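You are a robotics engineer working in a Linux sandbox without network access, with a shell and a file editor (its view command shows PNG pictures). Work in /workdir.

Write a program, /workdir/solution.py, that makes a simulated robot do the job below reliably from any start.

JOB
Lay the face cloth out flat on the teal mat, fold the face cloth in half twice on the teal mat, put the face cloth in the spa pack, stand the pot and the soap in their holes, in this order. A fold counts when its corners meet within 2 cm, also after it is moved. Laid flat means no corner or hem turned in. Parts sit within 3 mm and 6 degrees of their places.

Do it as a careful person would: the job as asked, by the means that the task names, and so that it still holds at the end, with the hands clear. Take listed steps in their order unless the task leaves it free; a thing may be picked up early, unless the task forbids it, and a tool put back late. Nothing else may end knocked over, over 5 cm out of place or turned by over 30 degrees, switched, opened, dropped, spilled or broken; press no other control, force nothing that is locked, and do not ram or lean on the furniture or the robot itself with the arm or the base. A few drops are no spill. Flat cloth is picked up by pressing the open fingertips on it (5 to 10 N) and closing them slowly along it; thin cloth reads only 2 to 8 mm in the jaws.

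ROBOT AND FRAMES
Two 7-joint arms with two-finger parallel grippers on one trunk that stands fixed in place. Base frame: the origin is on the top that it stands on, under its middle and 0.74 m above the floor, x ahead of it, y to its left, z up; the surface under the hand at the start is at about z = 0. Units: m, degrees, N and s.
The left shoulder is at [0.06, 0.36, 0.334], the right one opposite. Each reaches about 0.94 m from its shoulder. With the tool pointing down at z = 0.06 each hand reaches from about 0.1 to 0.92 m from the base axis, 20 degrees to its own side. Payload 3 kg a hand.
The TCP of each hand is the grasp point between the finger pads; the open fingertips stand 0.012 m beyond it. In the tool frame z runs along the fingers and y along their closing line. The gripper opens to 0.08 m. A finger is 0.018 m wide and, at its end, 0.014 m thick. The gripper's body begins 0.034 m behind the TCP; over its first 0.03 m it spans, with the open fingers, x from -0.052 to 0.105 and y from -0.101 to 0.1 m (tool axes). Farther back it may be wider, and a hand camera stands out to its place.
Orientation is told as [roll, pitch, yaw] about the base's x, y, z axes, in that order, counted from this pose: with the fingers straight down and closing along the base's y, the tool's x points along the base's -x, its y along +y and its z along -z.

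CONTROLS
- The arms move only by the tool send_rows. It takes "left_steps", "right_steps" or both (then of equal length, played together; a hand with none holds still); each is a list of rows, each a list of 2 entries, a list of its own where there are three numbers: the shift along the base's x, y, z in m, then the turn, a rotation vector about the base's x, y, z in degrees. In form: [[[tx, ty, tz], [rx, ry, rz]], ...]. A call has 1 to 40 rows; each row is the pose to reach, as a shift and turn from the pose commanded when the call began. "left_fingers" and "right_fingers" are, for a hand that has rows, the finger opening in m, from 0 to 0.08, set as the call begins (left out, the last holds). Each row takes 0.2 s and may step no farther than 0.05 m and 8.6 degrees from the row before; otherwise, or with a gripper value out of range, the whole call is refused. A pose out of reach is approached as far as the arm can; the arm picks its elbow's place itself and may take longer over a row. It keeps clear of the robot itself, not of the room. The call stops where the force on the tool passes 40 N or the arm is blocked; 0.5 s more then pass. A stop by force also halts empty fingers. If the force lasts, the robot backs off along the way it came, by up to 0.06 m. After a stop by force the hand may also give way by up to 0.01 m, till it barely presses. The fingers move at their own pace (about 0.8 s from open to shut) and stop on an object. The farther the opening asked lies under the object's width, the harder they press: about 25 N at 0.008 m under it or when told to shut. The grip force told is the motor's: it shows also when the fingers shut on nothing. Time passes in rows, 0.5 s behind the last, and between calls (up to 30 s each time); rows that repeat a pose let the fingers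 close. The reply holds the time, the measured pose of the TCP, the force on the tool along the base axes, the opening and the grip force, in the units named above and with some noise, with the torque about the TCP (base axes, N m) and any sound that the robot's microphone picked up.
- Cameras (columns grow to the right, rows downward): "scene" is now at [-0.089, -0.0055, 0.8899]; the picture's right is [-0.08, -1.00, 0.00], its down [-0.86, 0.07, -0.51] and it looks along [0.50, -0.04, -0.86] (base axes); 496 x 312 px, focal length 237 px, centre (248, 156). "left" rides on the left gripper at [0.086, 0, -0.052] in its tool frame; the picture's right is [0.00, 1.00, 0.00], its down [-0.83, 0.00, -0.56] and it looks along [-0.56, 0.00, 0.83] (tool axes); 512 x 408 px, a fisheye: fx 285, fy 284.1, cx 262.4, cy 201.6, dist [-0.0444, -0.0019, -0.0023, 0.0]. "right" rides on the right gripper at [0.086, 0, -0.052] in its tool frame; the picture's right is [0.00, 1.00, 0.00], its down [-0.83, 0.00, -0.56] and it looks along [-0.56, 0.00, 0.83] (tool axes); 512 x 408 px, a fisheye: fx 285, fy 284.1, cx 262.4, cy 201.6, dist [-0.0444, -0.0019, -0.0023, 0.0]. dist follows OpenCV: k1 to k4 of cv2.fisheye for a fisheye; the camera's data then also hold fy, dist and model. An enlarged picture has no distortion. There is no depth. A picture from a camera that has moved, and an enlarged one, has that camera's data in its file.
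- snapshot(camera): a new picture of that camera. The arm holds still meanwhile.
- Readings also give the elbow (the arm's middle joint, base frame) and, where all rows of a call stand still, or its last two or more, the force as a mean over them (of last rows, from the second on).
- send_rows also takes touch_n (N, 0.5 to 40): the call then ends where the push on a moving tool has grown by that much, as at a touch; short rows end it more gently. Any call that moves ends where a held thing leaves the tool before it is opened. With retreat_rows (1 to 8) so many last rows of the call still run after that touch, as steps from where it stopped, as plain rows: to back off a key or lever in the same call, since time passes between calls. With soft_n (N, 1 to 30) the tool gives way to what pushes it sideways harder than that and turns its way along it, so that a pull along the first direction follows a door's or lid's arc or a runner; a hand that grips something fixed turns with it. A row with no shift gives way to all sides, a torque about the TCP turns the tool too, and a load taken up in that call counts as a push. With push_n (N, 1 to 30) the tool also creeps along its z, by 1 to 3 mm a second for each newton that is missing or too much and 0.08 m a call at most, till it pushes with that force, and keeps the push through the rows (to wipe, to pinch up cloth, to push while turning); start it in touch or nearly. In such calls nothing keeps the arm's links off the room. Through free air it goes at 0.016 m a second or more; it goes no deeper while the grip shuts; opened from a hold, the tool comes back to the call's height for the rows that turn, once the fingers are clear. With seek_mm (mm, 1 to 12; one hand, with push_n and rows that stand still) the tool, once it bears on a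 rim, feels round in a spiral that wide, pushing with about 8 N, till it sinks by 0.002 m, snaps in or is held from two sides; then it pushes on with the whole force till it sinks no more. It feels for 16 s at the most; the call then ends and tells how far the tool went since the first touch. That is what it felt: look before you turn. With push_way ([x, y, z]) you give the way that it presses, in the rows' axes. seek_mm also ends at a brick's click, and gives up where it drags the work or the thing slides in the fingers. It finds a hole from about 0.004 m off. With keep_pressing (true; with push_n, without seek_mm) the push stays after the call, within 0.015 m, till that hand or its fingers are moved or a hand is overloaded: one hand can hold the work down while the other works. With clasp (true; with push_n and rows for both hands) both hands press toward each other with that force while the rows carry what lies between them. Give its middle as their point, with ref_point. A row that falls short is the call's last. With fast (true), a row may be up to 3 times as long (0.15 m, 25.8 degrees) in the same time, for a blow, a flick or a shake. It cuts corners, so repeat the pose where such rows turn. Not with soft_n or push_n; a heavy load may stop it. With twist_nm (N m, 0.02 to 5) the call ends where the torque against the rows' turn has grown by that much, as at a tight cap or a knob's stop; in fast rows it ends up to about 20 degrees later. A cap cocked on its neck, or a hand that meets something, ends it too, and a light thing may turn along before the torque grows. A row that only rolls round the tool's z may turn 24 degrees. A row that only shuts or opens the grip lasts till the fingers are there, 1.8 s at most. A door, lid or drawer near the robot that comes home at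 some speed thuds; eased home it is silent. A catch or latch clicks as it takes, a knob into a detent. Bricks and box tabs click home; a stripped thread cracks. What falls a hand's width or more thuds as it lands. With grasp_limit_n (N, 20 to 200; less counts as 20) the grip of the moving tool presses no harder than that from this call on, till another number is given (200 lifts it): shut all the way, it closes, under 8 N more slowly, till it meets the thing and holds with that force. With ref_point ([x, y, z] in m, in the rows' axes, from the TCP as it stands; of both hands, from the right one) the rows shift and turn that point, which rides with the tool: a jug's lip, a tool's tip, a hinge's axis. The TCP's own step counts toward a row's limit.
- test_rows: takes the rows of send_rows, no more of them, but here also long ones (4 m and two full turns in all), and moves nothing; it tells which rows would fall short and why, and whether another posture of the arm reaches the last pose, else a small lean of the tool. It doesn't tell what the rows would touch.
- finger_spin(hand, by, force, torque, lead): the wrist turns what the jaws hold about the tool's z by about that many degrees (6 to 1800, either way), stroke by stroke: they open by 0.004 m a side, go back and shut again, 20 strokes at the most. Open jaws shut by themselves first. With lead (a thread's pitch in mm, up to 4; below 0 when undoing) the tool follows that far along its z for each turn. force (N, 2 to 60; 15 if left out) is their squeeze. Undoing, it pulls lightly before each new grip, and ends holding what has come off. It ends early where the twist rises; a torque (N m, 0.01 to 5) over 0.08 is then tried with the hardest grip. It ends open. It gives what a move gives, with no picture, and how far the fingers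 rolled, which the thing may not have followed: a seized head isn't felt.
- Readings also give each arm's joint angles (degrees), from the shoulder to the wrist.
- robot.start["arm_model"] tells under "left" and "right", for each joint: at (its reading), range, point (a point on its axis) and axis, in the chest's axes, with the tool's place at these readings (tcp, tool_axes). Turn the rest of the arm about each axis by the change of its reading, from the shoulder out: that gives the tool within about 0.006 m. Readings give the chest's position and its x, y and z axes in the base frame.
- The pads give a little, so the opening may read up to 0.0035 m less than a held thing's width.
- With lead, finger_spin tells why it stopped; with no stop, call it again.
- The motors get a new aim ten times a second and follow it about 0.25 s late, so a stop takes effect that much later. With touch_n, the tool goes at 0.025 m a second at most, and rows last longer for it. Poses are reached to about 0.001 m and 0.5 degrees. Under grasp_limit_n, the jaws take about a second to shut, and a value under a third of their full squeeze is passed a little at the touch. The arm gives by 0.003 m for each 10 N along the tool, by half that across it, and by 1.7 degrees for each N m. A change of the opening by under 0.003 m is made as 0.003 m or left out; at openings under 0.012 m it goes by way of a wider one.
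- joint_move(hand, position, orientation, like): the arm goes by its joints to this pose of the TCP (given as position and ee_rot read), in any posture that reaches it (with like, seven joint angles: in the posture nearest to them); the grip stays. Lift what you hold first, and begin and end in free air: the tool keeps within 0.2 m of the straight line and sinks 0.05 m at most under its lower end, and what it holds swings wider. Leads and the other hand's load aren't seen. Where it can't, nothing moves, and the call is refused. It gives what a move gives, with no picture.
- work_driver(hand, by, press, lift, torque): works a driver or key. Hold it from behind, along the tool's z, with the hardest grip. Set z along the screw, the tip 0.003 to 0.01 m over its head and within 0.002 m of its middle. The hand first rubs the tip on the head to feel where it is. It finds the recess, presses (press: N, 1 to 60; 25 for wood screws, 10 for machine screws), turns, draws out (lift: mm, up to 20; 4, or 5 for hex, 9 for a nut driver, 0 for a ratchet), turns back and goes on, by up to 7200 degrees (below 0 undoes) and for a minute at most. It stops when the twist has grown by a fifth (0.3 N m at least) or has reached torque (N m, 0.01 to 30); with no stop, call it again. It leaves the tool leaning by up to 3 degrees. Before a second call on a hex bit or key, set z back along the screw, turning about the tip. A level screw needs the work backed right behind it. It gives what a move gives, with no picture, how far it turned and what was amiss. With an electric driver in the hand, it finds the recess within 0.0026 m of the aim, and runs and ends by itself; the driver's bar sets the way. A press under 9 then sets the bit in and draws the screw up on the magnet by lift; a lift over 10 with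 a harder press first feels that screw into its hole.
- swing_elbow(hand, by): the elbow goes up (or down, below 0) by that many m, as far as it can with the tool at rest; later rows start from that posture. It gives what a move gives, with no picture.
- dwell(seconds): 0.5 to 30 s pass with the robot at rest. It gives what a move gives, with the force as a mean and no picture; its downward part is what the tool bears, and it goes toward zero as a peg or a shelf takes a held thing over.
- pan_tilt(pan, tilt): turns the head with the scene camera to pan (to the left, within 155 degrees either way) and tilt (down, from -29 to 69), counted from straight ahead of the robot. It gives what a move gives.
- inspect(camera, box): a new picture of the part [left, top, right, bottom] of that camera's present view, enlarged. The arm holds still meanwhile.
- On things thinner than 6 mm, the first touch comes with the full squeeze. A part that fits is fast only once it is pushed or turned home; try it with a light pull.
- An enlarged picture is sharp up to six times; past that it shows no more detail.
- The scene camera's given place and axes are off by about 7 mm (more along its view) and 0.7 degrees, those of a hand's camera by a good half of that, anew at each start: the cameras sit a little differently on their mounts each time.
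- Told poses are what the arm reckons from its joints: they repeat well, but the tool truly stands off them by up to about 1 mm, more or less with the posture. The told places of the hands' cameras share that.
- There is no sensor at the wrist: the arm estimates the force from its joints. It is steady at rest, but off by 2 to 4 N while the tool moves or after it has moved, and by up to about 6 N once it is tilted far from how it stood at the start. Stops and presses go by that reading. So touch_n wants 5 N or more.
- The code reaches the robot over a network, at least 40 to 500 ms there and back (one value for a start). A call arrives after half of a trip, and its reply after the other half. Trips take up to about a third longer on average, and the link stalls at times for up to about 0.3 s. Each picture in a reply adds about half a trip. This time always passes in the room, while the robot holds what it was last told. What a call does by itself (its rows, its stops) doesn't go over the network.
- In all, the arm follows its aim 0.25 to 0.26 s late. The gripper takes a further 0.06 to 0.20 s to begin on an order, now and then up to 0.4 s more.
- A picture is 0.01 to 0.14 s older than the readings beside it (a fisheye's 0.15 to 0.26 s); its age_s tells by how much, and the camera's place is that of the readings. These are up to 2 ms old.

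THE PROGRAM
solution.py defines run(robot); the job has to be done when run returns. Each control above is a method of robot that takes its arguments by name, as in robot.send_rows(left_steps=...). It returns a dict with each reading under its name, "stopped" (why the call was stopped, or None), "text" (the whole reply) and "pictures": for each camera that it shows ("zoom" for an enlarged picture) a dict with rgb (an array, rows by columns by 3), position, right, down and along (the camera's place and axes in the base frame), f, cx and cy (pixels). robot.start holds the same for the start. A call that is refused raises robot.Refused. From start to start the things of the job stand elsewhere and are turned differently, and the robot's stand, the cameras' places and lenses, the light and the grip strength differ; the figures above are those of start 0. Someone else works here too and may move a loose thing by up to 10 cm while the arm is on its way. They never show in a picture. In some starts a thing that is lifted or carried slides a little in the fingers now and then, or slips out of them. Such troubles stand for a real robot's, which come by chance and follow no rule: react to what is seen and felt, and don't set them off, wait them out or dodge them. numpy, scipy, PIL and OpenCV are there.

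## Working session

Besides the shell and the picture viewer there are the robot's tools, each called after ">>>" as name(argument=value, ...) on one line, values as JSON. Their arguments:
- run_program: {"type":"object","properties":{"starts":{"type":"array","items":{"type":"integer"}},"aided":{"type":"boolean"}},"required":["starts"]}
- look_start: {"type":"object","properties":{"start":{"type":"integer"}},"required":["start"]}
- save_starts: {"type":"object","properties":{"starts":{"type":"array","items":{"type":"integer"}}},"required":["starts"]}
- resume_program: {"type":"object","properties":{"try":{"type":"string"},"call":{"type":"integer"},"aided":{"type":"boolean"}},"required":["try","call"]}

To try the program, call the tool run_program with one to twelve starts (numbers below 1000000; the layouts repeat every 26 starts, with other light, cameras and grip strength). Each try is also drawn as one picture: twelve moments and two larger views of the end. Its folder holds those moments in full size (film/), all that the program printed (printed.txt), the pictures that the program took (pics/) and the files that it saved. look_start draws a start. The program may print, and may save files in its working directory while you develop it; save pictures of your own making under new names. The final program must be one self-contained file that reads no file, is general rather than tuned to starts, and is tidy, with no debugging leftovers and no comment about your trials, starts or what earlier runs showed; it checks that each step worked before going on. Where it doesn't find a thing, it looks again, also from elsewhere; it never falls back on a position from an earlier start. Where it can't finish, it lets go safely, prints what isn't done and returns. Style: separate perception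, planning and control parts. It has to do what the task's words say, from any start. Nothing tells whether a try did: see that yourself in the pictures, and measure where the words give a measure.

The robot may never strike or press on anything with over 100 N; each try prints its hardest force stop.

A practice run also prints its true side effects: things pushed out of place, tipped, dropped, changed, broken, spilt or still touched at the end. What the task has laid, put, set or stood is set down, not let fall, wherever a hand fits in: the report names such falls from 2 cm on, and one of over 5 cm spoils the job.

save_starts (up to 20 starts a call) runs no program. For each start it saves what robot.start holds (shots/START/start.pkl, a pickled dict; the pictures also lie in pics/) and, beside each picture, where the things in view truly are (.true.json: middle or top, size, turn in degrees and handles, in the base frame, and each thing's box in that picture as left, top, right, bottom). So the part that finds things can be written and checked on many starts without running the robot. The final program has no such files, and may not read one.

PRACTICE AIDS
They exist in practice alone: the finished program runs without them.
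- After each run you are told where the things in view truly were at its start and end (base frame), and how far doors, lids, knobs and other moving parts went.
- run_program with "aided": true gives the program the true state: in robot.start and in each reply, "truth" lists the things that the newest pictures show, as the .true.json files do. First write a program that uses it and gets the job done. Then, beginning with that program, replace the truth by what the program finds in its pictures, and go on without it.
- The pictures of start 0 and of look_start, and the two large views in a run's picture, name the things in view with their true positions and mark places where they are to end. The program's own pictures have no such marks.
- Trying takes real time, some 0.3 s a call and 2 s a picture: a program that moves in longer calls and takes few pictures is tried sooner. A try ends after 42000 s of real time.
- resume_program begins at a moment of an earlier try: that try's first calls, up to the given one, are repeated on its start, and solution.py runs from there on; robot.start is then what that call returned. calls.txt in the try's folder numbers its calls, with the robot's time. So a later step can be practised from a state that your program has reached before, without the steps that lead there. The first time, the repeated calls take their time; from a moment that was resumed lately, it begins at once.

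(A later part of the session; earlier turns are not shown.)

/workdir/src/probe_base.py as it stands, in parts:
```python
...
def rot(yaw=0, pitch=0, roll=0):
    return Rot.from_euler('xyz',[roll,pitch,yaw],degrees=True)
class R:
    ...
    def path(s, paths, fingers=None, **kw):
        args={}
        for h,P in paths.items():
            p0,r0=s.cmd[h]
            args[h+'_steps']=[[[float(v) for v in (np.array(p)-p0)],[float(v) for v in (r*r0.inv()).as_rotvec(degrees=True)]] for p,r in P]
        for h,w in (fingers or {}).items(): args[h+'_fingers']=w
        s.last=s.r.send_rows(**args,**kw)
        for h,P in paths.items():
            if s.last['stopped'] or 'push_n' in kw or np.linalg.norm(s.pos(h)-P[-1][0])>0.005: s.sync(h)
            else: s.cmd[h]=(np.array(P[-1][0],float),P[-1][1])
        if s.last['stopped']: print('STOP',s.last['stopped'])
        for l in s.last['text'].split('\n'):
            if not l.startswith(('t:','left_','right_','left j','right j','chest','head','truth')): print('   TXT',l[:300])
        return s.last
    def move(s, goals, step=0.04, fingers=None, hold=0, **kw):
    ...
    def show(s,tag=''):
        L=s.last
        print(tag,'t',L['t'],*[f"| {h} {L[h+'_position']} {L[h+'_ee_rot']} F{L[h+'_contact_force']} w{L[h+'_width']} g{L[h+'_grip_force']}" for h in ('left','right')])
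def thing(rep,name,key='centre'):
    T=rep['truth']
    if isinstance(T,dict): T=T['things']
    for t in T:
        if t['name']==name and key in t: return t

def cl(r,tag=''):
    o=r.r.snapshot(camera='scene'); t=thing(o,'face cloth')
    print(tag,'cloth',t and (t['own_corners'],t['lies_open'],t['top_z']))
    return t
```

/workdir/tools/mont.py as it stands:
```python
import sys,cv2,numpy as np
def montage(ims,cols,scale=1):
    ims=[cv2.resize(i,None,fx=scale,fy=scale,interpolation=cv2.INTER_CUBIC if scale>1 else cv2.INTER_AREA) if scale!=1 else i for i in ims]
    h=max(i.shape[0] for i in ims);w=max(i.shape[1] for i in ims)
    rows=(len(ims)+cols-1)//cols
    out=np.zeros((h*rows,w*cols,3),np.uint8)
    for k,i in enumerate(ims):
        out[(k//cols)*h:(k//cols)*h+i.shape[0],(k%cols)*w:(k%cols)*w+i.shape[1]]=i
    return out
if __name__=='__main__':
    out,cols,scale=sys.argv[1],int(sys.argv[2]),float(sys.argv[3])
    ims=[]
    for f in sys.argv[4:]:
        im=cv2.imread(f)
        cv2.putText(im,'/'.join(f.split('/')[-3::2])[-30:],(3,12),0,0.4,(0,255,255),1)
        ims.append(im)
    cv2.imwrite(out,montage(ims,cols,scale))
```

>>> run_program(starts=[8,5], aided=true)

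```text
start 8: the program ran to its end; ended at 17 s after 12 calls; force stops 0; side effects: none; picture: runs/007_start8/film.png
truly, at the start (base frame, m): face cloth middle [0.41, -0.317, 0.018], its own corners [[0.302, -0.393, 0.016], [0.49, -0.415, 0.007], [0.516, -0.266, 0.007], [0.322, -0.216, 0.011]], 40% lying open; teal mat top [0.5, -0.01, 0.0], turned 90.0 degrees; spa pack top [0.563, 0.307, 0.004], turned 88.0 degrees; spa pack middle [0.565, 0.345, 0.018], turned 88.0 degrees; night cream pot middle [0.408, 0.264, 0.016], turned 96.0 degrees; boxed soap middle [0.386, 0.364, 0.014], turned -144.0 degrees; face cloth tray middle [0.41, -0.316, 0.02], turned 83.0 degrees
truly, at the end (base frame, m): face cloth middle [0.41, -0.316, 0.018], its own corners [[0.302, -0.393, 0.016], [0.49, -0.415, 0.007], [0.516, -0.266, 0.007], [0.323, -0.215, 0.011]], 40% lying open; teal mat top [0.5, -0.01, 0.0], turned 90.0 degrees; spa pack top [0.563, 0.307, 0.004], turned 88.0 degrees; spa pack middle [0.565, 0.345, 0.018], turned 88.0 degrees; night cream pot middle [0.408, 0.264, 0.016], turned 96.0 degrees; boxed soap middle [0.386, 0.364, 0.014], turned -144.0 degrees
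/workdir/runs/007_start8 1798598212.7525346
 t 3.2 | left [0.4507, 0.2, 0.2007] [0.1, -55.2, -90.2] F[0.2, 2.1, -2.2] w0.08 g0.1 | right [0.4707, -0.2736, 0.1997] [-0.2, -0.1, 82.9] F[-0.5, 0.1, 2.2] w0.0302 g0.0
 t 4.6 | left [0.4505, 0.2001, 0.2008] [-0.2, -55.2, -89.9] F[0.3, 1.1, -1.9] w0.08 g0.1 | right [0.4706, -0.2736, 0.0603] [-0.1, 0.0, 82.7] F[-1.4, 0.2, 0.5] w0.0302 g0.1
STOP stopped in row 11 (right hand): the force on the tool changed by as much as was asked; the commanded pose now lies on the row's line, as far along as the tool got
   TXT stopped in row 11 (right hand): the force on the tool changed by as much as was asked; the commanded pose now lies on the row's line, as far along as the tool got
 t 7.4 | left [0.4506, 0.2002, 0.2007] [-0.2, -55.2, -89.9] F[0.8, 0.9, -2.0] w0.08 g0.0 | right [0.4714, -0.273, 0.0232] [0.0, 0.0, 82.7] F[-2.0, -0.1, 1.6] w0.0302 g0.0
 t 10.6 | left [0.4505, 0.2001, 0.2007] [-0.2, -55.2, -89.9] F[0.8, 0.9, -2.0] w0.08 g0.0 | right [0.4713, -0.2728, 0.0205] [-0.1, 0.0, 83.2] F[-3.3, -0.1, 6.6] w0.0 g34.7
 t 11.9 | left [0.4506, 0.2002, 0.2007] [-0.2, -55.2, -89.8] F[0.8, 1.0, -1.5] w0.08 g0.0 | right [0.4697, -0.2738, 0.0978] [-0.1, 0.0, 83.2] F[1.2, -0.6, 1.1] w0.0 g35.0
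 cloth ([[0.302, -0.393, 0.016], [0.49, -0.415, 0.007], [0.516, -0.266, 0.007], [0.323, -0.215, 0.011]], 0.4, 0.046)
 t 15.4 | left [0.4506, 0.2001, 0.2007] [-0.2, -55.2, -89.9] F[0.5, 0.9, -1.1] w0.08 g0.0 | right [0.4703, -0.2737, 0.4774] [-0.1, 0.0, 83.2] F[-0.6, -1.7, 1.2] w0.0 g35.0
 t 17.2 | left [0.4505, 0.2002, 0.2008] [-0.2, -55.2, -89.9] F[0.8, 1.1, -1.1] w0.08 g0.0 | right [0.4993, -0.1002, 0.4775] [0.0, 0.1, 83.1] F[-2.0, 0.0, 0.7] w0.0 g34.4
 cloth ([[0.302, -0.393, 0.016], [0.49, -0.415, 0.007], [0.516, -0.266, 0.007], [0.323, -0.215, 0.011]], 0.4, 0.046)
real 128.58670496940613

start 5: the program ran to its end; ended at 31 s after 14 calls; force stops 0; side effects: spa cloth is still touched; picture: runs/007_start5/film.png
truly, at the start (base frame, m): face cloth middle [0.379, -0.3, 0.018], its own corners [[0.293, -0.4, 0.016], [0.481, -0.376, 0.007], [0.471, -0.225, 0.007], [0.27, -0.223, 0.011]], 39% lying open; teal mat top [0.5, -0.01, 0.0], turned 90.0 degrees; spa pack top [0.577, 0.413, 0.004], turned -99.0 degrees; spa pack middle [0.571, 0.375, 0.018], turned -99.0 degrees; night cream pot middle [0.387, 0.277, 0.016], turned 86.0 degrees; boxed soap middle [0.338, 0.359, 0.014], turned -166.0 degrees; face cloth tray middle [0.38, -0.299, 0.02], turned 97.0 degrees
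truly, at the end (base frame, m): face cloth middle [0.397, 0.097, 0.207], its own corners [[0.361, 0.074, 0.016], [0.41, 0.091, 0.083], [0.43, 0.153, 0.303], [0.456, 0.158, 0.191]], 16% lying open; teal mat top [0.5, -0.01, 0.0], turned 90.0 degrees; spa pack top [0.577, 0.413, 0.004], turned -99.0 degrees; spa pack middle [0.571, 0.375, 0.018], turned -99.0 degrees; night cream pot middle [0.387, 0.277, 0.016], turned 86.0 degrees; boxed soap middle [0.338, 0.359, 0.014], turned -166.0 degrees; face cloth tray middle [0.38, -0.299, 0.02], turned 97.0 degrees
4431, -0.3644, 0.1999] [-0.1, 0.1, 97.1] F[2.3, 2.2, 0.4] w0.0297 g0.0
   TXT left hand out of reach, approached as far as the arm can: row 4 (row 4: the arm would meet the other arm; short by 0.023 m and 0.0 degrees)
 t 5.6 | left [0.4233, -0.2041, 0.1067] [-0.2, 0.0, -83.0] F[1.8, -1.1, -3.1] w0.0302 g0.1 | right [0.443, -0.3646, 0.0873] [0.0, 0.2, 96.8] F[0.7, 1.9, -0.9] w0.0297 g0.1
STOP stopped in row 18 (right hand): the force on the tool changed by as much as was asked; the commanded pose now lies on the row's line, as far along as the tool got
   TXT stopped in row 18 (right hand): the force on the tool changed by as much as was asked; the commanded pose now lies on the row's line, as far along as the tool got
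 t 9.9 | left [0.4233, -0.2041, 0.1066] [-0.2, 0.0, -83.0] F[1.7, -1.1, -2.8] w0.0302 g0.1 | right [0.4444, -0.3651, 0.0249] [-0.2, 0.1, 96.9] F[1.1, 0.7, 2.1] w0.0297 g0.4
STOP stopped in row 24 (left hand): the force on the tool changed by as much as was asked; the commanded pose now lies on the row's line, as far along as the tool got
   TXT stopped in row 24 (left hand): the force on the tool changed by as much as was asked; the commanded pose now lies on the row's line, as far along as the tool got
 t 15.2 | left [0.4276, -0.2314, 0.0289] [-0.3, -0.1, -83.0] F[0.6, -1.5, 0.3] w0.0302 g0.0 | right [0.4442, -0.3651, 0.0253] [-0.1, 0.1, 96.9] F[0.8, 0.8, 1.1] w0.0297 g0.1
 t 22.3 | left [0.4282, -0.2317, 0.0276] [-0.2, -0.3, -82.9] F[-0.2, 0.3, 6.7] w0.0038 g31.9 | right [0.4453, -0.3656, 0.0215] [-0.3, 0.0, 96.8] F[0.6, 0.3, 7.3] w0.0014 g0.2
 t 24.4 | left [0.4267, -0.2368, 0.0952] [-0.3, -0.1, -83.0] F[0.8, 0.8, -1.9] w0.0038 g32.0 | right [0.4415, -0.364, 0.098] [-0.1, 0.1, 96.7] F[1.3, 0.9, 0.4] w0.0 g25.0
 cloth ([[0.293, -0.4, 0.015], [0.479, -0.376, 0.007], [0.451, -0.203, 0.012], [0.27, -0.223, 0.01]], 0.39, 0.094)
   TXT left hand out of reach, approached as far as the arm can: row 1 (row 1: the arm would meet the other arm; short by 0.02 m and 0.0 degrees)
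 t 27.1 | left [0.4266, -0.2354, 0.1024] [-0.3, 0.0, -83.0] F[0.4, -0.5, -1.5] w0.0038 g31.9 | right [0.4435, -0.3679, 0.1265] [-0.2, 0.3, 96.7] F[1.8, 2.0, -0.2] w0.0 g24.4
 t 30.7 | left [0.3995, 0.1104, 0.3805] [0.3, -0.2, -89.8] F[0.5, -0.9, -1.7] w0.0035 g31.9 | right [0.3989, -0.1092, 0.3789] [0.0, 0.0, 90.3] F[1.3, 2.0, -3.5] w0.0 g25.1
 cloth ([[0.36, 0.123, 0.015], [0.412, 0.114, 0.083], [0.431, 0.153, 0.303], [0.462, 0.16, 0.193]], 0.14, 0.379)
real 330.5705292224884
```

```bash
cd /workdir; ls runs; python3 tools/mont.py view/m.png 4 0.75 $(ls runs/00[78]*/pics/*.png | grep -v 000_)
```

```text
002_start1
003_start0
004_start0
005_start1
006_start1
007_start5
007_start8
```

View /workdir/view/m.png

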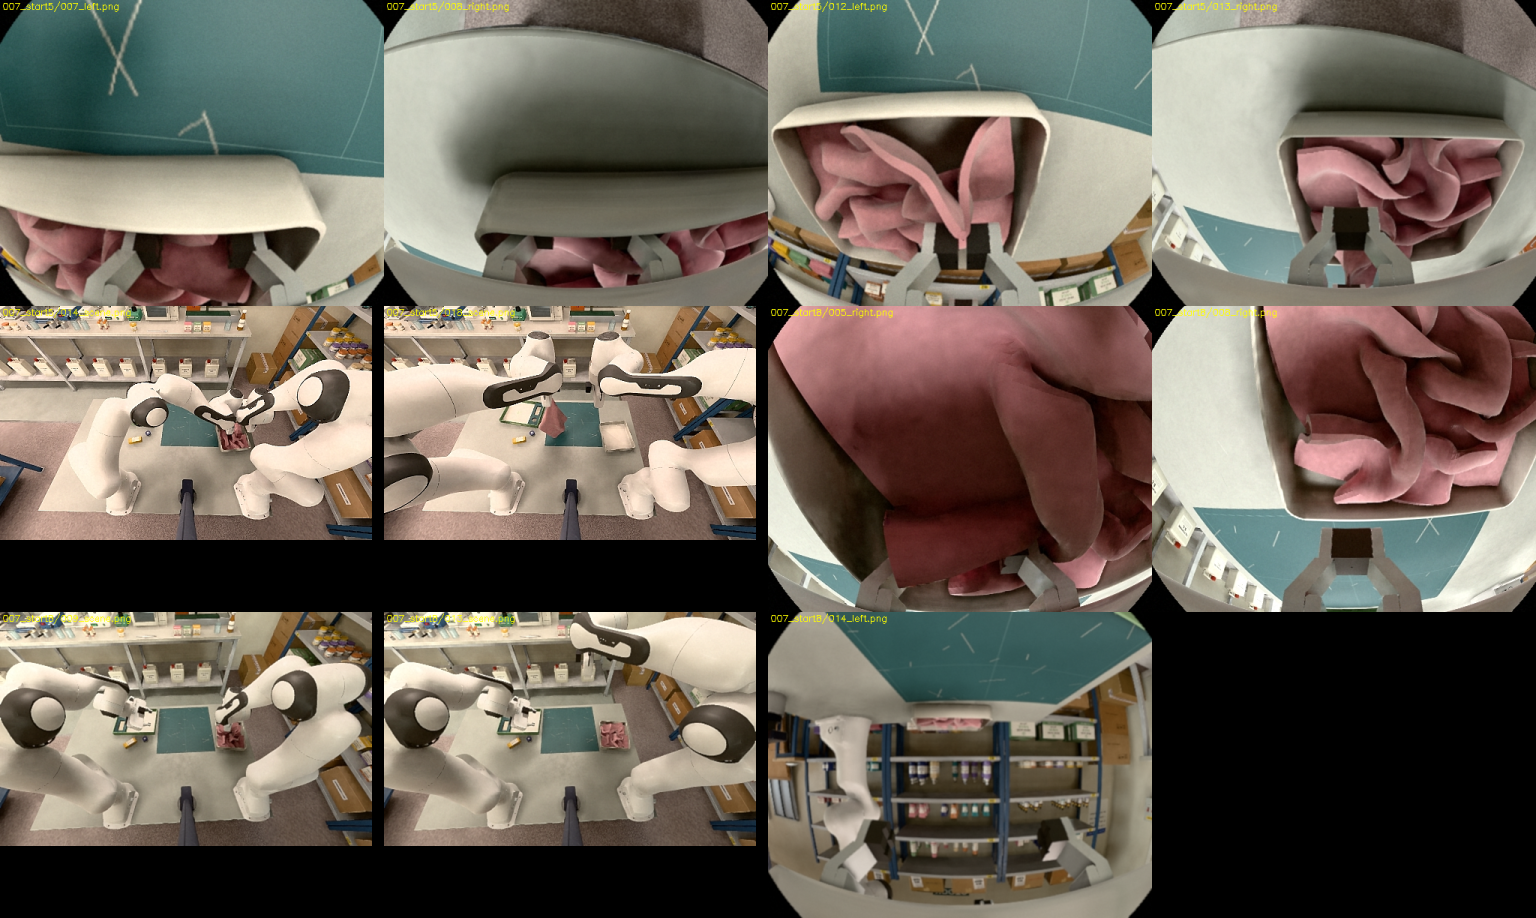

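```bash
cd /workdir; head -1 runs/007_start5/printed.txt; head -1 runs/007_start8/printed.txt; tail -1 runs/007_start5/printed.txt;  date -u -d @1798598212; ls -la --time-style=full-iso runs/007_start5 runs/007_start8 runs/007_start5/pics | cut -c30-; pip list 2>/dev/null; which gcc g++ cc
```

```text
/workdir/runs/007_start5 1798598212.179057
/workdir/runs/007_start8 1798598212.7525346
real 330.5705292224884
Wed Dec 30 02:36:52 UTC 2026


096 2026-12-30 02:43:34.093541377 +0000 .
096 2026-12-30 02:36:51.773559445 +0000 ..
262 1970-01-01 00:00:00.000000000 +0000 calls.txt
096 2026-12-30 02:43:34.081541377 +0000 film
061 1970-01-01 00:00:00.000000000 +0000 film.png
096 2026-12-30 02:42:22.739276211 +0000 pics
644 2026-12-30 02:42:22.745544581 +0000 printed.txt
836 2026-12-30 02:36:51.182368579 +0000 solution.py



96 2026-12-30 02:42:22.739276211 +0000 .
96 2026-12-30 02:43:34.093541377 +0000 ..
70 1970-01-01 00:00:00.000000000 +0000 000_left.json
63 1970-01-01 00:00:00.000000000 +0000 000_left.png
72 1970-01-01 00:00:00.000000000 +0000 000_right.json
55 1970-01-01 00:00:00.000000000 +0000 000_right.png
97 1970-01-01 00:00:00.000000000 +0000 000_scene.json
03 1970-01-01 00:00:00.000000000 +0000 000_scene.png
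76 1970-01-01 00:00:00.000000000 +0000 007_left.json
84 1970-01-01 00:00:00.000000000 +0000 007_left.png
75 1970-01-01 00:00:00.000000000 +0000 008_right.json
20 1970-01-01 00:00:00.000000000 +0000 008_right.png
75 1970-01-01 00:00:00.000000000 +0000 012_left.json
07 1970-01-01 00:00:00.000000000 +0000 012_left.png
78 1970-01-01 00:00:00.000000000 +0000 013_right.json
30 1970-01-01 00:00:00.000000000 +0000 013_right.png
98 1970-01-01 00:00:00.000000000 +0000 014_scene.json
59 1970-01-01 00:00:00.000000000 +0000 014_scene.png
97 1970-01-01 00:00:00.000000000 +0000 018_scene.json
60 1970-01-01 00:00:00.000000000 +0000 018_scene.png



096 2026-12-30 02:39:18.073552875 +0000 .
096 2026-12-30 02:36:51.773559445 +0000 ..
222 1970-01-01 00:00:00.000000000 +0000 calls.txt
096 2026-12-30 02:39:18.065552875 +0000 film
528 1970-01-01 00:00:00.000000000 +0000 film.png
096 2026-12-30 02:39:01.325798845 +0000 pics
837 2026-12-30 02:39:01.333553626 +0000 printed.txt
836 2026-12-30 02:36:51.782519549 +0000 solution.pywhich: no gcc in (/usr/local/sbin:/usr/local/bin:/usr/sbin:/usr/bin:/sbin:/bin)
which: no g++ in (/usr/local/sbin:/usr/local/bin:/usr/sbin:/usr/bin:/sbin:/bin)
which: no cc in (/usr/local/sbin:/usr/local/bin:/usr/sbin:/usr/bin:/sbin:/bin)
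```

```bash
cd /workdir; python3 - <<'E'
s=open('src/probe_base.py').read()
s=s.replace("""        if s.last['stopped']: print('STOP',s.last['stopped'])
""","")
s=s.replace("print('   TXT',l[:300])","print('   TXT',l[:160])")
s=s.replace("""        print(tag,'t',L['t'],*[f"| {h} {L[h+'_position']} {L[h+'_ee_rot']} F{L[h+'_contact_force']} w{L[h+'_width']} g{L[h+'_grip_force']}" for h in ('left','right')])""",
"""        print(tag,'t',L['t'],*[f"|{h[0]} {L[h+'_position']} F{L[h+'_contact_force']} w{L[h+'_width']} g{L[h+'_grip_force']}" for h in ('left','right')])""")
s+='''
import sys
class Tee:
    def __init__(s): s.f=open('log.txt','w')
    def write(s,x): s.f.write(x); s.f.flush()
    def flush(s): pass
def quiet(): sys.stdout=Tee()
'''
open('src/probe_base.py','w').write(s)
E
cat > src/p2.py <<'E'
def run(robot):
    quiet()
    import time,os; T0=time.time(); st=int(os.getcwd().split('start')[-1])
    r=R(robot)
    tr=thing(robot.start,'face cloth tray')
    ty=tr['yaw']; tc=np.array(tr['centre'][:2])
    v=np.array([np.cos(np.radians(ty)),np.sin(np.radians(ty))]); u=np.array([v[1],-v[0]])
    P=lambda a,b: tc+a*u+b*v
    w,mode={8:(0.05,'fast'),11:(0.05,'steps'),2:(0.04,'limit'),7:(0.06,'fast'),5:(0.04,'steps'),12:(0.06,'limit')}[st]
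    vv=0.092-0.028-w/2
    pl=P(0.082,vv); pr=P(-0.082,vv)
    r.move({'right':([*pr,0.15],rot(ty-90)),'left':([*(pl+v*0.1+u*0.05),0.2],rot(ty-270+1e-3) if abs(ty-270)<180 else rot(-170))},fingers={'left':w,'right':w}); r.show()
    r.move({'right':([*pr,0.07],None),'left':([*pl,0.07],rot(ty-270))}); r.show()
    r.move({'right':([*pr,0.028],None),'left':([*pl,0.028],None)},step=0.015); r.show()
    r.move({'right':(None,None),'left':(None,None)},hold=2,push_n=8); r.show('press')
    robot.snapshot(camera='left');robot.snapshot(camera='right')
    still={'right':(None,None),'left':(None,None)}
    if mode=='fast': r.move(still,hold=4,push_n=8,fingers={'left':0,'right':0})
    if mode=='limit': r.move(still,hold=7,push_n=8,fingers={'left':0,'right':0},grasp_limit_n=20)
    if mode=='steps':
        for ww in (w*0.75,w*0.5,0.012,0): r.move(still,hold=0,fingers={'left':ww,'right':ww}); r.show()
    r.show('shut')
    r.move({'right':([*pr,0.1],None),'left':([*pl,0.1],None)},step=0.02); r.show()
    robot.snapshot(camera='left');robot.snapshot(camera='right');cl(r)
    if min(r.last['left_width'],r.last['right_width'])>0.001:
        r.move({'right':([*(pr-0.01*u),0.36],None),'left':([*(pl+0.01*u),0.36],None)},step=0.04); r.show()
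        r.move({'right':([0.62,-0.07,0.36],rot(90)),'left':([0.62,0.13,0.36],rot(-90))},step=0.03); r.show()
        cl(r)
    print('real',time.time()-T0)
E
cat src/probe_base.py src/p2.py > solution.py
```

```text
(no output)
```

>>> run_program(starts=[8,11,2,7,5,12], aided=true)

```text
start 8: the program ran to its end; ended at 16 s after 11 calls; force stops 0; side effects: none; picture: runs/008_start8/film.png
truly, at the start (base frame, m): face cloth middle [0.41, -0.317, 0.018], its own corners [[0.302, -0.393, 0.016], [0.49, -0.415, 0.007], [0.516, -0.266, 0.007], [0.322, -0.216, 0.011]], 40% lying open; teal mat top [0.5, -0.01, 0.0], turned 90.0 degrees; spa pack top [0.563, 0.307, 0.004], turned 88.0 degrees; spa pack middle [0.565, 0.345, 0.018], turned 88.0 degrees; night cream pot middle [0.408, 0.264, 0.016], turned 96.0 degrees; boxed soap middle [0.386, 0.364, 0.014], turned -144.0 degrees; face cloth tray middle [0.41, -0.316, 0.02], turned 83.0 degrees
truly, at the end (base frame, m): face cloth middle [0.41, -0.317, 0.018], its own corners [[0.302, -0.393, 0.016], [0.49, -0.415, 0.007], [0.516, -0.266, 0.007], [0.322, -0.216, 0.011]], 40% lying open; teal mat top [0.5, -0.01, 0.0], turned 90.0 degrees; spa pack middle [0.565, 0.345, 0.018], turned 88.0 degrees; night cream pot middle [0.408, 0.264, 0.016], turned 96.0 degrees; boxed soap middle [0.386, 0.364, 0.014], turned -144.0 degrees; face cloth tray middle [0.41, -0.316, 0.02], turned 83.0 degrees

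start 11: the program ran to its end; ended at 24 s after 14 calls; force stops 0; side effects: spa cloth is still touched; picture: runs/008_start11/film.png
truly, at the start (base frame, m): face cloth middle [0.45, -0.257, 0.018], its own corners [[0.361, -0.354, 0.016], [0.55, -0.336, 0.007], [0.543, -0.184, 0.007], [0.343, -0.176, 0.011]], 40% lying open; teal mat top [0.5, -0.01, 0.0], turned 90.0 degrees; spa pack top [0.575, 0.421, 0.004], turned -86.0 degrees; spa pack middle [0.578, 0.383, 0.018], turned -86.0 degrees; night cream pot middle [0.41, 0.286, 0.016], turned 100.0 degrees; boxed soap middle [0.384, 0.374, 0.014], turned 131.0 degrees; face cloth tray middle [0.451, -0.255, 0.02], turned 96.0 degrees
truly, at the end (base frame, m): face cloth middle [0.45, -0.253, 0.027], its own corners [[0.361, -0.354, 0.015], [0.551, -0.335, 0.007], [0.547, -0.192, 0.072], [0.343, -0.176, 0.009]], 39% lying open; teal mat top [0.5, -0.01, 0.0], turned 90.0 degrees; spa pack top [0.575, 0.421, 0.004], turned -86.0 degrees; spa pack middle [0.578, 0.383, 0.018], turned -86.0 degrees; night cream pot middle [0.41, 0.286, 0.016], turned 100.0 degrees; boxed soap middle [0.384, 0.374, 0.014], turned 131.0 degrees; face cloth tray middle [0.451, -0.255, 0.02], turned 96.0 degrees

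start 2: the program ran to its end; ended at 14 s after 11 calls; force stops 0; side effects: none; picture: runs/008_start2/film.png
truly, at the start (base frame, m): face cloth middle [0.415, -0.277, 0.018], its own corners [[0.288, -0.312, 0.016], [0.457, -0.397, 0.007], [0.533, -0.265, 0.007], [0.367, -0.152, 0.011]], 40% lying open; teal mat top [0.5, -0.06, 0.0], turned 90.0 degrees; spa pack top [0.545, 0.489, 0.004], turned -81.0 degrees; spa pack middle [0.551, 0.451, 0.018], turned -81.0 degrees; night cream pot middle [0.418, 0.243, 0.016], turned 101.0 degrees; boxed soap middle [0.347, 0.32, 0.014], turned -52.0 degrees; face cloth tray middle [0.416, -0.276, 0.02], turned 64.0 degrees
truly, at the end (base frame, m): face cloth middle [0.415, -0.277, 0.018], its own corners [[0.288, -0.312, 0.016], [0.457, -0.397, 0.007], [0.533, -0.265, 0.007], [0.367, -0.152, 0.011]], 40% lying open; teal mat top [0.5, -0.06, 0.0], turned 90.0 degrees; spa pack middle [0.551, 0.451, 0.018], turned -81.0 degrees; night cream pot middle [0.418, 0.243, 0.016], turned 101.0 degrees; boxed soap middle [0.347, 0.32, 0.014], turned -52.0 degrees; face cloth tray middle [0.416, -0.276, 0.02], turned 64.0 degrees

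start 7: the program ran to its end; ended at 23 s after 14 calls; force stops 0; side effects: spa cloth is still touched; picture: runs/008_start7/film.png
truly, at the start (base frame, m): face cloth middle [0.47, -0.232, 0.018], its own corners [[0.422, -0.355, 0.016], [0.591, -0.27, 0.007], [0.53, -0.131, 0.007], [0.341, -0.196, 0.011]], 40% lying open; teal mat top [0.5, -0.01, 0.0], turned 90.0 degrees; spa pack top [0.579, 0.299, 0.004], turned 91.0 degrees; spa pack middle [0.578, 0.337, 0.018], turned 91.0 degrees; night cream pot middle [0.414, 0.274, 0.016], turned 92.0 degrees; boxed soap middle [0.361, 0.355, 0.014], turned 111.0 degrees; face cloth tray middle [0.47, -0.231, 0.02], turned 117.0 degrees
truly, at the end (base frame, m): face cloth middle [0.619, 0.026, 0.268], its own corners [[0.6, -0.103, 0.132], [0.624, 0.171, 0.189], [0.619, 0.145, 0.346], [0.578, -0.092, 0.296]], 21% lying open; teal mat top [0.5, -0.01, 0.0], turned 90.0 degrees; spa pack top [0.579, 0.299, 0.004], turned 91.0 degrees; spa pack middle [0.578, 0.337, 0.018], turned 91.0 degrees; night cream pot middle [0.414, 0.274, 0.016], turned 92.0 degrees; boxed soap middle [0.361, 0.355, 0.014], turned 111.0 degrees; face cloth tray middle [0.47, -0.231, 0.02], turned 117.0 degrees

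start 5: the program ran to its end; ended at 17 s after 14 calls; force stops 0; side effects: none; picture: runs/008_start5/film.png
truly, at the start (base frame, m): face cloth middle [0.379, -0.3, 0.018], its own corners [[0.293, -0.4, 0.016], [0.481, -0.376, 0.007], [0.471, -0.225, 0.007], [0.27, -0.223, 0.011]], 39% lying open; teal mat top [0.5, -0.01, 0.0], turned 90.0 degrees; spa pack top [0.577, 0.413, 0.004], turned -99.0 degrees; spa pack middle [0.571, 0.375, 0.018], turned -99.0 degrees; night cream pot middle [0.387, 0.277, 0.016], turned 86.0 degrees; boxed soap middle [0.338, 0.359, 0.014], turned -166.0 degrees; face cloth tray middle [0.38, -0.299, 0.02], turned 97.0 degrees
truly, at the end (base frame, m): face cloth middle [0.379, -0.3, 0.018], its own corners [[0.293, -0.4, 0.016], [0.481, -0.376, 0.007], [0.471, -0.225, 0.007], [0.27, -0.223, 0.011]], 39% lying open; teal mat top [0.5, -0.01, 0.0], turned 90.0 degrees; spa pack top [0.577, 0.413, 0.004], turned -99.0 degrees; spa pack middle [0.571, 0.375, 0.018], turned -99.0 degrees; night cream pot middle [0.387, 0.277, 0.016], turned 86.0 degrees; boxed soap middle [0.338, 0.359, 0.014], turned -166.0 degrees; face cloth tray middle [0.38, -0.299, 0.02], turned 97.0 degrees

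start 12: the program ran to its end; ended at 19 s after 11 calls; force stops 0; side effects: none; picture: runs/008_start12/film.png
truly, at the start (base frame, m): face cloth middle [0.36, -0.246, 0.018], its own corners [[0.232, -0.279, 0.016], [0.4, -0.366, 0.007], [0.478, -0.236, 0.007], [0.314, -0.12, 0.011]], 40% lying open; teal mat top [0.5, -0.01, 0.0], turned 90.0 degrees; spa pack top [0.584, 0.301, 0.004], turned 94.0 degrees; spa pack middle [0.581, 0.339, 0.018], turned 94.0 degrees; night cream pot middle [0.381, 0.289, 0.016], turned 117.0 degrees; boxed soap middle [0.33, 0.363, 0.014], turned 68.0 degrees; face cloth tray middle [0.361, -0.245, 0.02], turned 63.0 degrees
truly, at the end (base frame, m): face cloth middle [0.36, -0.246, 0.018], its own corners [[0.232, -0.279, 0.016], [0.4, -0.366, 0.007], [0.478, -0.236, 0.007], [0.314, -0.12, 0.011]], 40% lying open; teal mat top [0.5, -0.01, 0.0], turned 90.0 degrees; spa pack top [0.584, 0.301, 0.004], turned 94.0 degrees; spa pack middle [0.581, 0.339, 0.018], turned 94.0 degrees; night cream pot middle [0.381, 0.289, 0.016], turned 117.0 degrees; boxed soap middle [0.33, 0.363, 0.014], turned 68.0 degrees; face cloth tray middle [0.361, -0.245, 0.02], turned 63.0 degrees
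```

```bash
cd /workdir; for d in runs/008*; do echo == $d; cat $d/log.txt; done; python3 tools/mont.py view/m.png 6 0.55 $(ls runs/008*/pics/*.png | grep -v 000_)
```

```text
== runs/008_start11
 t 5.1 |l [0.5681, -0.103, 0.2003] F[-0.7, 0.5, 0.2] w0.05 g0.1 |r [0.3659, -0.2238, 0.1504] F[1.7, 1.0, 2.4] w0.05 g0.1
 t 7.6 |l [0.5283, -0.2076, 0.0701] F[-0.8, 0.4, -0.2] w0.05 g0.1 |r [0.3654, -0.2244, 0.0694] F[1.7, -0.2, -0.3] w0.05 g0.1
 t 8.9 |l [0.5285, -0.2077, 0.0284] F[-1.4, 0.3, -1.3] w0.05 g0.1 |r [0.3664, -0.2241, 0.0294] F[-1.1, 0.6, 6.2] w0.0496 g0.1
press t 10.3 |l [0.5289, -0.2082, 0.0228] F[-0.9, -0.9, 8.2] w0.05 g0.0 |r [0.3661, -0.2239, 0.029] F[-1.7, 1.6, 6.5] w0.0496 g0.1
 t 12.8 |l [0.5285, -0.2096, 0.0232] F[-0.3, -2.0, 5.1] w0.0357 g1.3 |r [0.3656, -0.2248, 0.0274] F[-0.3, 2.7, 4.5] w0.0377 g0.1
 t 13.9 |l [0.5287, -0.2104, 0.0228] F[-2.0, -5.0, 6.5] w0.0241 g3.0 |r [0.3654, -0.2251, 0.0269] F[-1.5, 0.6, 2.5] w0.0248 g0.3
 t 15.2 |l [0.5287, -0.2103, 0.0239] F[-2.7, -3.9, 8.6] w0.0129 g7.8 |r [0.3655, -0.2251, 0.027] F[-1.3, 0.8, 1.9] w0.0119 g0.1
 t 21.0 |l [0.5286, -0.2102, 0.0246] F[-2.3, -2.8, 9.9] w0.0082 g16.5 |r [0.3655, -0.2251, 0.027] F[-1.2, 1.1, 1.7] w0.0 g30.3
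shut t 21.0 |l [0.5286, -0.2102, 0.0246] F[-2.3, -2.8, 9.9] w0.0082 g16.5 |r [0.3655, -0.2251, 0.027] F[-1.2, 1.1, 1.7] w0.0 g30.3
 t 22.6 |l [0.5278, -0.2068, 0.095] F[-0.8, 0.3, -0.7] w0.0078 g15.0 |r [0.3643, -0.2254, 0.0974] F[-0.2, 0.5, 2.4] w0.0 g30.7
 cloth ([[0.361, -0.354, 0.015], [0.551, -0.335, 0.007], [0.547, -0.192, 0.072], [0.343, -0.176, 0.009]], 0.39, 0.097)
real 180.01839685440063
== runs/008_start12
 t 5.1 |l [0.5399, -0.1855, 0.2] F[1.1, 0.7, 0.6] w0.0599 g0.0 |r [0.3032, -0.1781, 0.1503] F[2.0, 0.1, 0.3] w0.0599 g0.1
   TXT left hand out of reach, approached as far as the arm can: row 4 (row 4: the arm would meet the other arm; short by 0.033 m and 7.0 degrees)
 t 7.9 |l [0.4851, -0.226, 0.1207] F[-0.1, 0.1, 0.4] w0.0599 g0.1 |r [0.3026, -0.177, 0.0863] F[0.6, -0.3, 0.3] w0.0599 g0.1
   TXT left hand out of reach, approached as far as the arm can: row 1 (row 1: the arm would meet the other arm; short by 0.014 m and 0.0 degrees)
 t 8.9 |l [0.4843, -0.226, 0.12] F[-0.5, 0.2, 0.1] w0.0599 g0.1 |r [0.3035, -0.1774, 0.0779] F[1.5, 0.0, 1.0] w0.0599 g0.1
press t 10.3 |l [0.4844, -0.226, 0.1098] F[1.1, 0.2, -0.3] w0.0599 g0.1 |r [0.3032, -0.1777, 0.0727] F[1.1, -0.1, 0.8] w0.0599 g0.0
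shut t 16.4 |l [0.4845, -0.2261, 0.0861] F[0.8, 0.2, 0.1] w0.0 g34.2 |r [0.3036, -0.1776, 0.0559] F[1.3, -0.3, 0.2] w0.0002 g0.0
   TXT left hand out of reach, approached as far as the arm can: row 1 (row 1: the arm would meet the other arm; short by 0.015 m and 0.0 degrees)
 t 17.8 |l [0.4845, -0.226, 0.0861] F[0.3, 0.0, 1.0] w0.0 g34.0 |r [0.3032, -0.178, 0.0705] F[1.3, 0.9, 0.1] w0.0002 g0.1
 cloth ([[0.232, -0.279, 0.016], [0.4, -0.366, 0.007], [0.478, -0.236, 0.007], [0.314, -0.12, 0.011]], 0.4, 0.048)
real 47.2431743144989
== runs/008_start2
 t 5.1 |l [0.5981, -0.2039, 0.1996] F[1.4, 0.0, -2.9] w0.0399 g0.1 |r [0.3618, -0.2007, 0.15] F[1.2, 0.6, 1.4] w0.0399 g0.1
   TXT left hand out of reach, approached as far as the arm can: row 3 (row 3: the arm would meet the other arm; short by 0.023 m and 5.0 degrees)
 t 7.3 |l [0.5563, -0.236, 0.1395] F[-0.3, 1.1, -1.5] w0.0399 g0.0 |r [0.362, -0.2001, 0.1018] F[0.9, 0.5, 1.3] w0.0399 g0.0
   TXT left hand out of reach, approached as far as the arm can: row 1 (row 1: the arm would meet the other arm; short by 0.013 m and 0.0 degrees)
 t 8.1 |l [0.5564, -0.2357, 0.1386] F[-0.9, 0.7, -1.1] w0.0399 g0.0 |r [0.3619, -0.1999, 0.0936] F[0.3, 0.6, 0.8] w0.0399 g0.0
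press t 9.2 |l [0.5556, -0.2361, 0.1276] F[0.6, -0.4, -1.5] w0.0399 g0.1 |r [0.3616, -0.2006, 0.0886] F[0.2, -0.1, 1.8] w0.0399 g0.0
shut t 12.8 |l [0.5561, -0.236, 0.0962] F[0.2, 0.0, 0.3] w0.0 g14.7 |r [0.3617, -0.2, 0.0791] F[0.4, -0.1, 1.3] w0.0 g15.8
   TXT left hand out of reach, approached as far as the arm can: row 1 (row 1: the arm would meet the other arm; short by 0.02 m and 0.0 degrees)
 t 13.6 |l [0.5561, -0.2359, 0.0959] F[0.1, 0.0, 0.2] w0.0 g14.8 |r [0.3613, -0.2008, 0.0859] F[1.0, 0.9, 0.2] w0.0 g15.3
 cloth ([[0.288, -0.312, 0.016], [0.457, -0.397, 0.007], [0.533, -0.265, 0.007], [0.367, -0.152, 0.011]], 0.4, 0.048)
real 36.24117159843445
== runs/008_start5
   TXT right hand out of reach, approached as far as the arm can: row 22 (row 22: joint 4 at its end (1 is at the shoulder); short by 0.007 m and 0.0 degrees)
 t 6.0 |l [0.4934, -0.14, 0.2] F[0.3, -1.3, -2.6] w0.04 g0.1 |r [0.2996, -0.263, 0.1517] F[1.7, 0.9, -0.7] w0.04 g0.0
   TXT right hand out of reach, approached as far as the arm can: row 1 (row 1: the arm would meet the robot's body; short by 0.016 m and 0.0 degrees)
 t 7.4 |l [0.4857, -0.1605, 0.1737] F[0.7, -0.3, -0.9] w0.04 g0.1 |r [0.2998, -0.2625, 0.1519] F[1.1, 0.8, -0.4] w0.04 g0.1
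   TXT right hand out of reach, approached as far as the arm can: row 2 (row 2: the arm would meet the robot's body; short by 0.005 m and 0.0 degrees)
 t 8.8 |l [0.4813, -0.1758, 0.1497] F[1.4, -0.7, -2.5] w0.04 g0.1 |r [0.2996, -0.2625, 0.1361] F[0.6, 1.0, 0.5] w0.04 g0.0
press t 10.0 |l [0.4812, -0.1749, 0.1367] F[0.1, -0.2, -0.8] w0.04 g0.1 |r [0.2998, -0.2627, 0.131] F[1.0, 1.0, 0.8] w0.04 g0.1
 t 11.5 |l [0.4812, -0.1749, 0.1369] F[0.0, -0.2, -0.8] w0.03 g0.1 |r [0.2998, -0.2627, 0.1309] F[0.6, 1.6, 0.8] w0.03 g0.1
 t 12.7 |l [0.4812, -0.1749, 0.1368] F[-0.1, -0.2, -0.8] w0.02 g0.0 |r [0.2998, -0.2627, 0.1308] F[0.6, 1.3, 0.8] w0.02 g0.0
 t 13.8 |l [0.4811, -0.1749, 0.1368] F[0.0, -0.3, -0.7] w0.0119 g0.0 |r [0.2998, -0.2627, 0.1308] F[0.5, 1.4, 0.6] w0.0119 g0.2
 t 15.0 |l [0.4811, -0.1749, 0.1367] F[0.0, -0.2, -0.7] w0.0 g25.0 |r [0.2998, -0.2627, 0.1307] F[0.7, 1.5, 0.7] w0.0 g25.1
shut t 15.0 |l [0.4811, -0.1749, 0.1367] F[0.0, -0.2, -0.7] w0.0 g25.0 |r [0.2998, -0.2627, 0.1307] F[0.7, 1.5, 0.7] w0.0 g25.1
   TXT right hand out of reach, approached as far as the arm can: row 1 (row 1: the arm would meet the robot's body; short by 0.004 m and 0.0 degrees)
 t 16.4 |l [0.4769, -0.1893, 0.1291] F[1.5, -0.5, -1.7] w0.0 g25.2 |r [0.3, -0.2626, 0.1286] F[0.1, 2.0, 1.0] w0.0 g24.8
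 cloth ([[0.293, -0.4, 0.016], [0.481, -0.376, 0.007], [0.471, -0.225, 0.007], [0.27, -0.223, 0.011]], 0.39, 0.048)
real 44.705114126205444
== runs/008_start7
 t 4.6 |l [0.5268, -0.052, 0.1992] F[-1.3, -1.3, 0.3] w0.06 g0.0 |r [0.3812, -0.2381, 0.1505] F[0.6, -1.5, 1.0] w0.06 g0.0
 t 6.2 |l [0.528, -0.1633, 0.0698] F[-1.0, -1.4, -0.3] w0.06 g0.1 |r [0.3815, -0.2379, 0.0698] F[2.8, -0.3, 1.3] w0.06 g0.1
 t 7.4 |l [0.527, -0.1638, 0.0277] F[-0.6, -1.4, 0.6] w0.06 g0.0 |r [0.3819, -0.238, 0.0294] F[2.0, -0.6, 2.8] w0.0603 g0.4
press t 8.6 |l [0.5271, -0.1637, 0.0203] F[-0.5, 0.1, 3.1] w0.06 g0.1 |r [0.3825, -0.2383, 0.0274] F[2.2, -2.3, 4.7] w0.0605 g1.1
shut t 15.4 |l [0.5279, -0.165, 0.0196] F[-1.4, -1.5, 8.8] w0.0071 g12.5 |r [0.3819, -0.2379, 0.0242] F[2.5, -0.4, 6.9] w0.0064 g9.8
 t 17.0 |l [0.5265, -0.1622, 0.0952] F[0.3, -1.7, -1.4] w0.0069 g12.4 |r [0.381, -0.2382, 0.097] F[1.0, 0.1, -1.0] w0.0044 g20.2
 cloth ([[0.422, -0.355, 0.014], [0.591, -0.27, 0.007], [0.541, -0.153, 0.081], [0.35, -0.214, 0.032]], 0.39, 0.123)
 t 19.5 |l [0.5365, -0.158, 0.361] F[-1.2, -2.8, -0.7] w0.0069 g12.4 |r [0.3719, -0.2426, 0.3577] F[1.6, -0.3, -1.2] w0.0044 g20.1
 t 23.1 |l [0.6208, 0.1295, 0.3601] F[-0.6, -2.6, -1.0] w0.0053 g19.7 |r [0.6196, -0.0706, 0.3575] F[1.5, -0.6, 0.6] w0.0035 g20.0
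 cloth ([[0.596, -0.104, 0.133], [0.636, 0.168, 0.19], [0.619, 0.145, 0.346], [0.58, -0.093, 0.295]], 0.2, 0.389)
real 210.53134965896606
== runs/008_start8
 t 5.3 |l [0.5579, -0.1941, 0.2002] F[-1.1, 1.0, -0.9] w0.0499 g0.1 |r [0.3339, -0.2675, 0.1501] F[-1.2, -0.5, 1.2] w0.0499 g0.0
   TXT left hand out of reach, approached as far as the arm can: row 5 (row 5: the arm would meet the other arm; short by 0.034 m and 3.0 degrees)
 t 8.3 |l [0.5089, -0.2685, 0.0964] F[-0.1, -0.8, -0.9] w0.0499 g0.0 |r [0.3332, -0.2673, 0.07] F[-2.4, 0.5, 1.5] w0.0499 g0.2
   TXT left hand out of reach, approached as far as the arm can: row 2 (row 2: the arm would meet the other arm; short by 0.014 m and 0.0 degrees)
 t 10.9 |l [0.5057, -0.2722, 0.0824] F[0.2, 0.3, -0.8] w0.0499 g0.0 |r [0.334, -0.2672, 0.0529] F[-1.5, 0.6, 1.5] w0.0499 g0.1
press t 12.1 |l [0.5059, -0.2723, 0.0715] F[1.6, -1.3, 0.1] w0.0499 g0.1 |r [0.3335, -0.2671, 0.0498] F[0.0, -0.6, 1.5] w0.0499 g0.1
   TXT the right forearm leant on something, up to 27 N
shut t 14.5 |l [0.5105, -0.2709, 0.0593] F[-0.7, 0.3, -0.4] w0.0 g34.7 |r [0.331, -0.268, 0.0437] F[-2.0, -0.2, 0.7] w0.0 g33.6
   TXT the right forearm leant on something, up to 25 N
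   TXT stops so far: 1
   TXT stopped in row 2 (left hand): the arm was blocked (forearm on the other arm); the commanded pose is now the measured one
 t 15.3 |l [0.5106, -0.2712, 0.0595] F[-0.4, -0.7, -0.5] w0.0 g35.0 |r [0.3316, -0.2684, 0.0445] F[1.0, 0.3, 1.5] w0.0 g33.5
 cloth ([[0.302, -0.393, 0.016], [0.49, -0.415, 0.007], [0.516, -0.266, 0.007], [0.322, -0.216, 0.011]], 0.4, 0.048)
real 46.32701253890991
```

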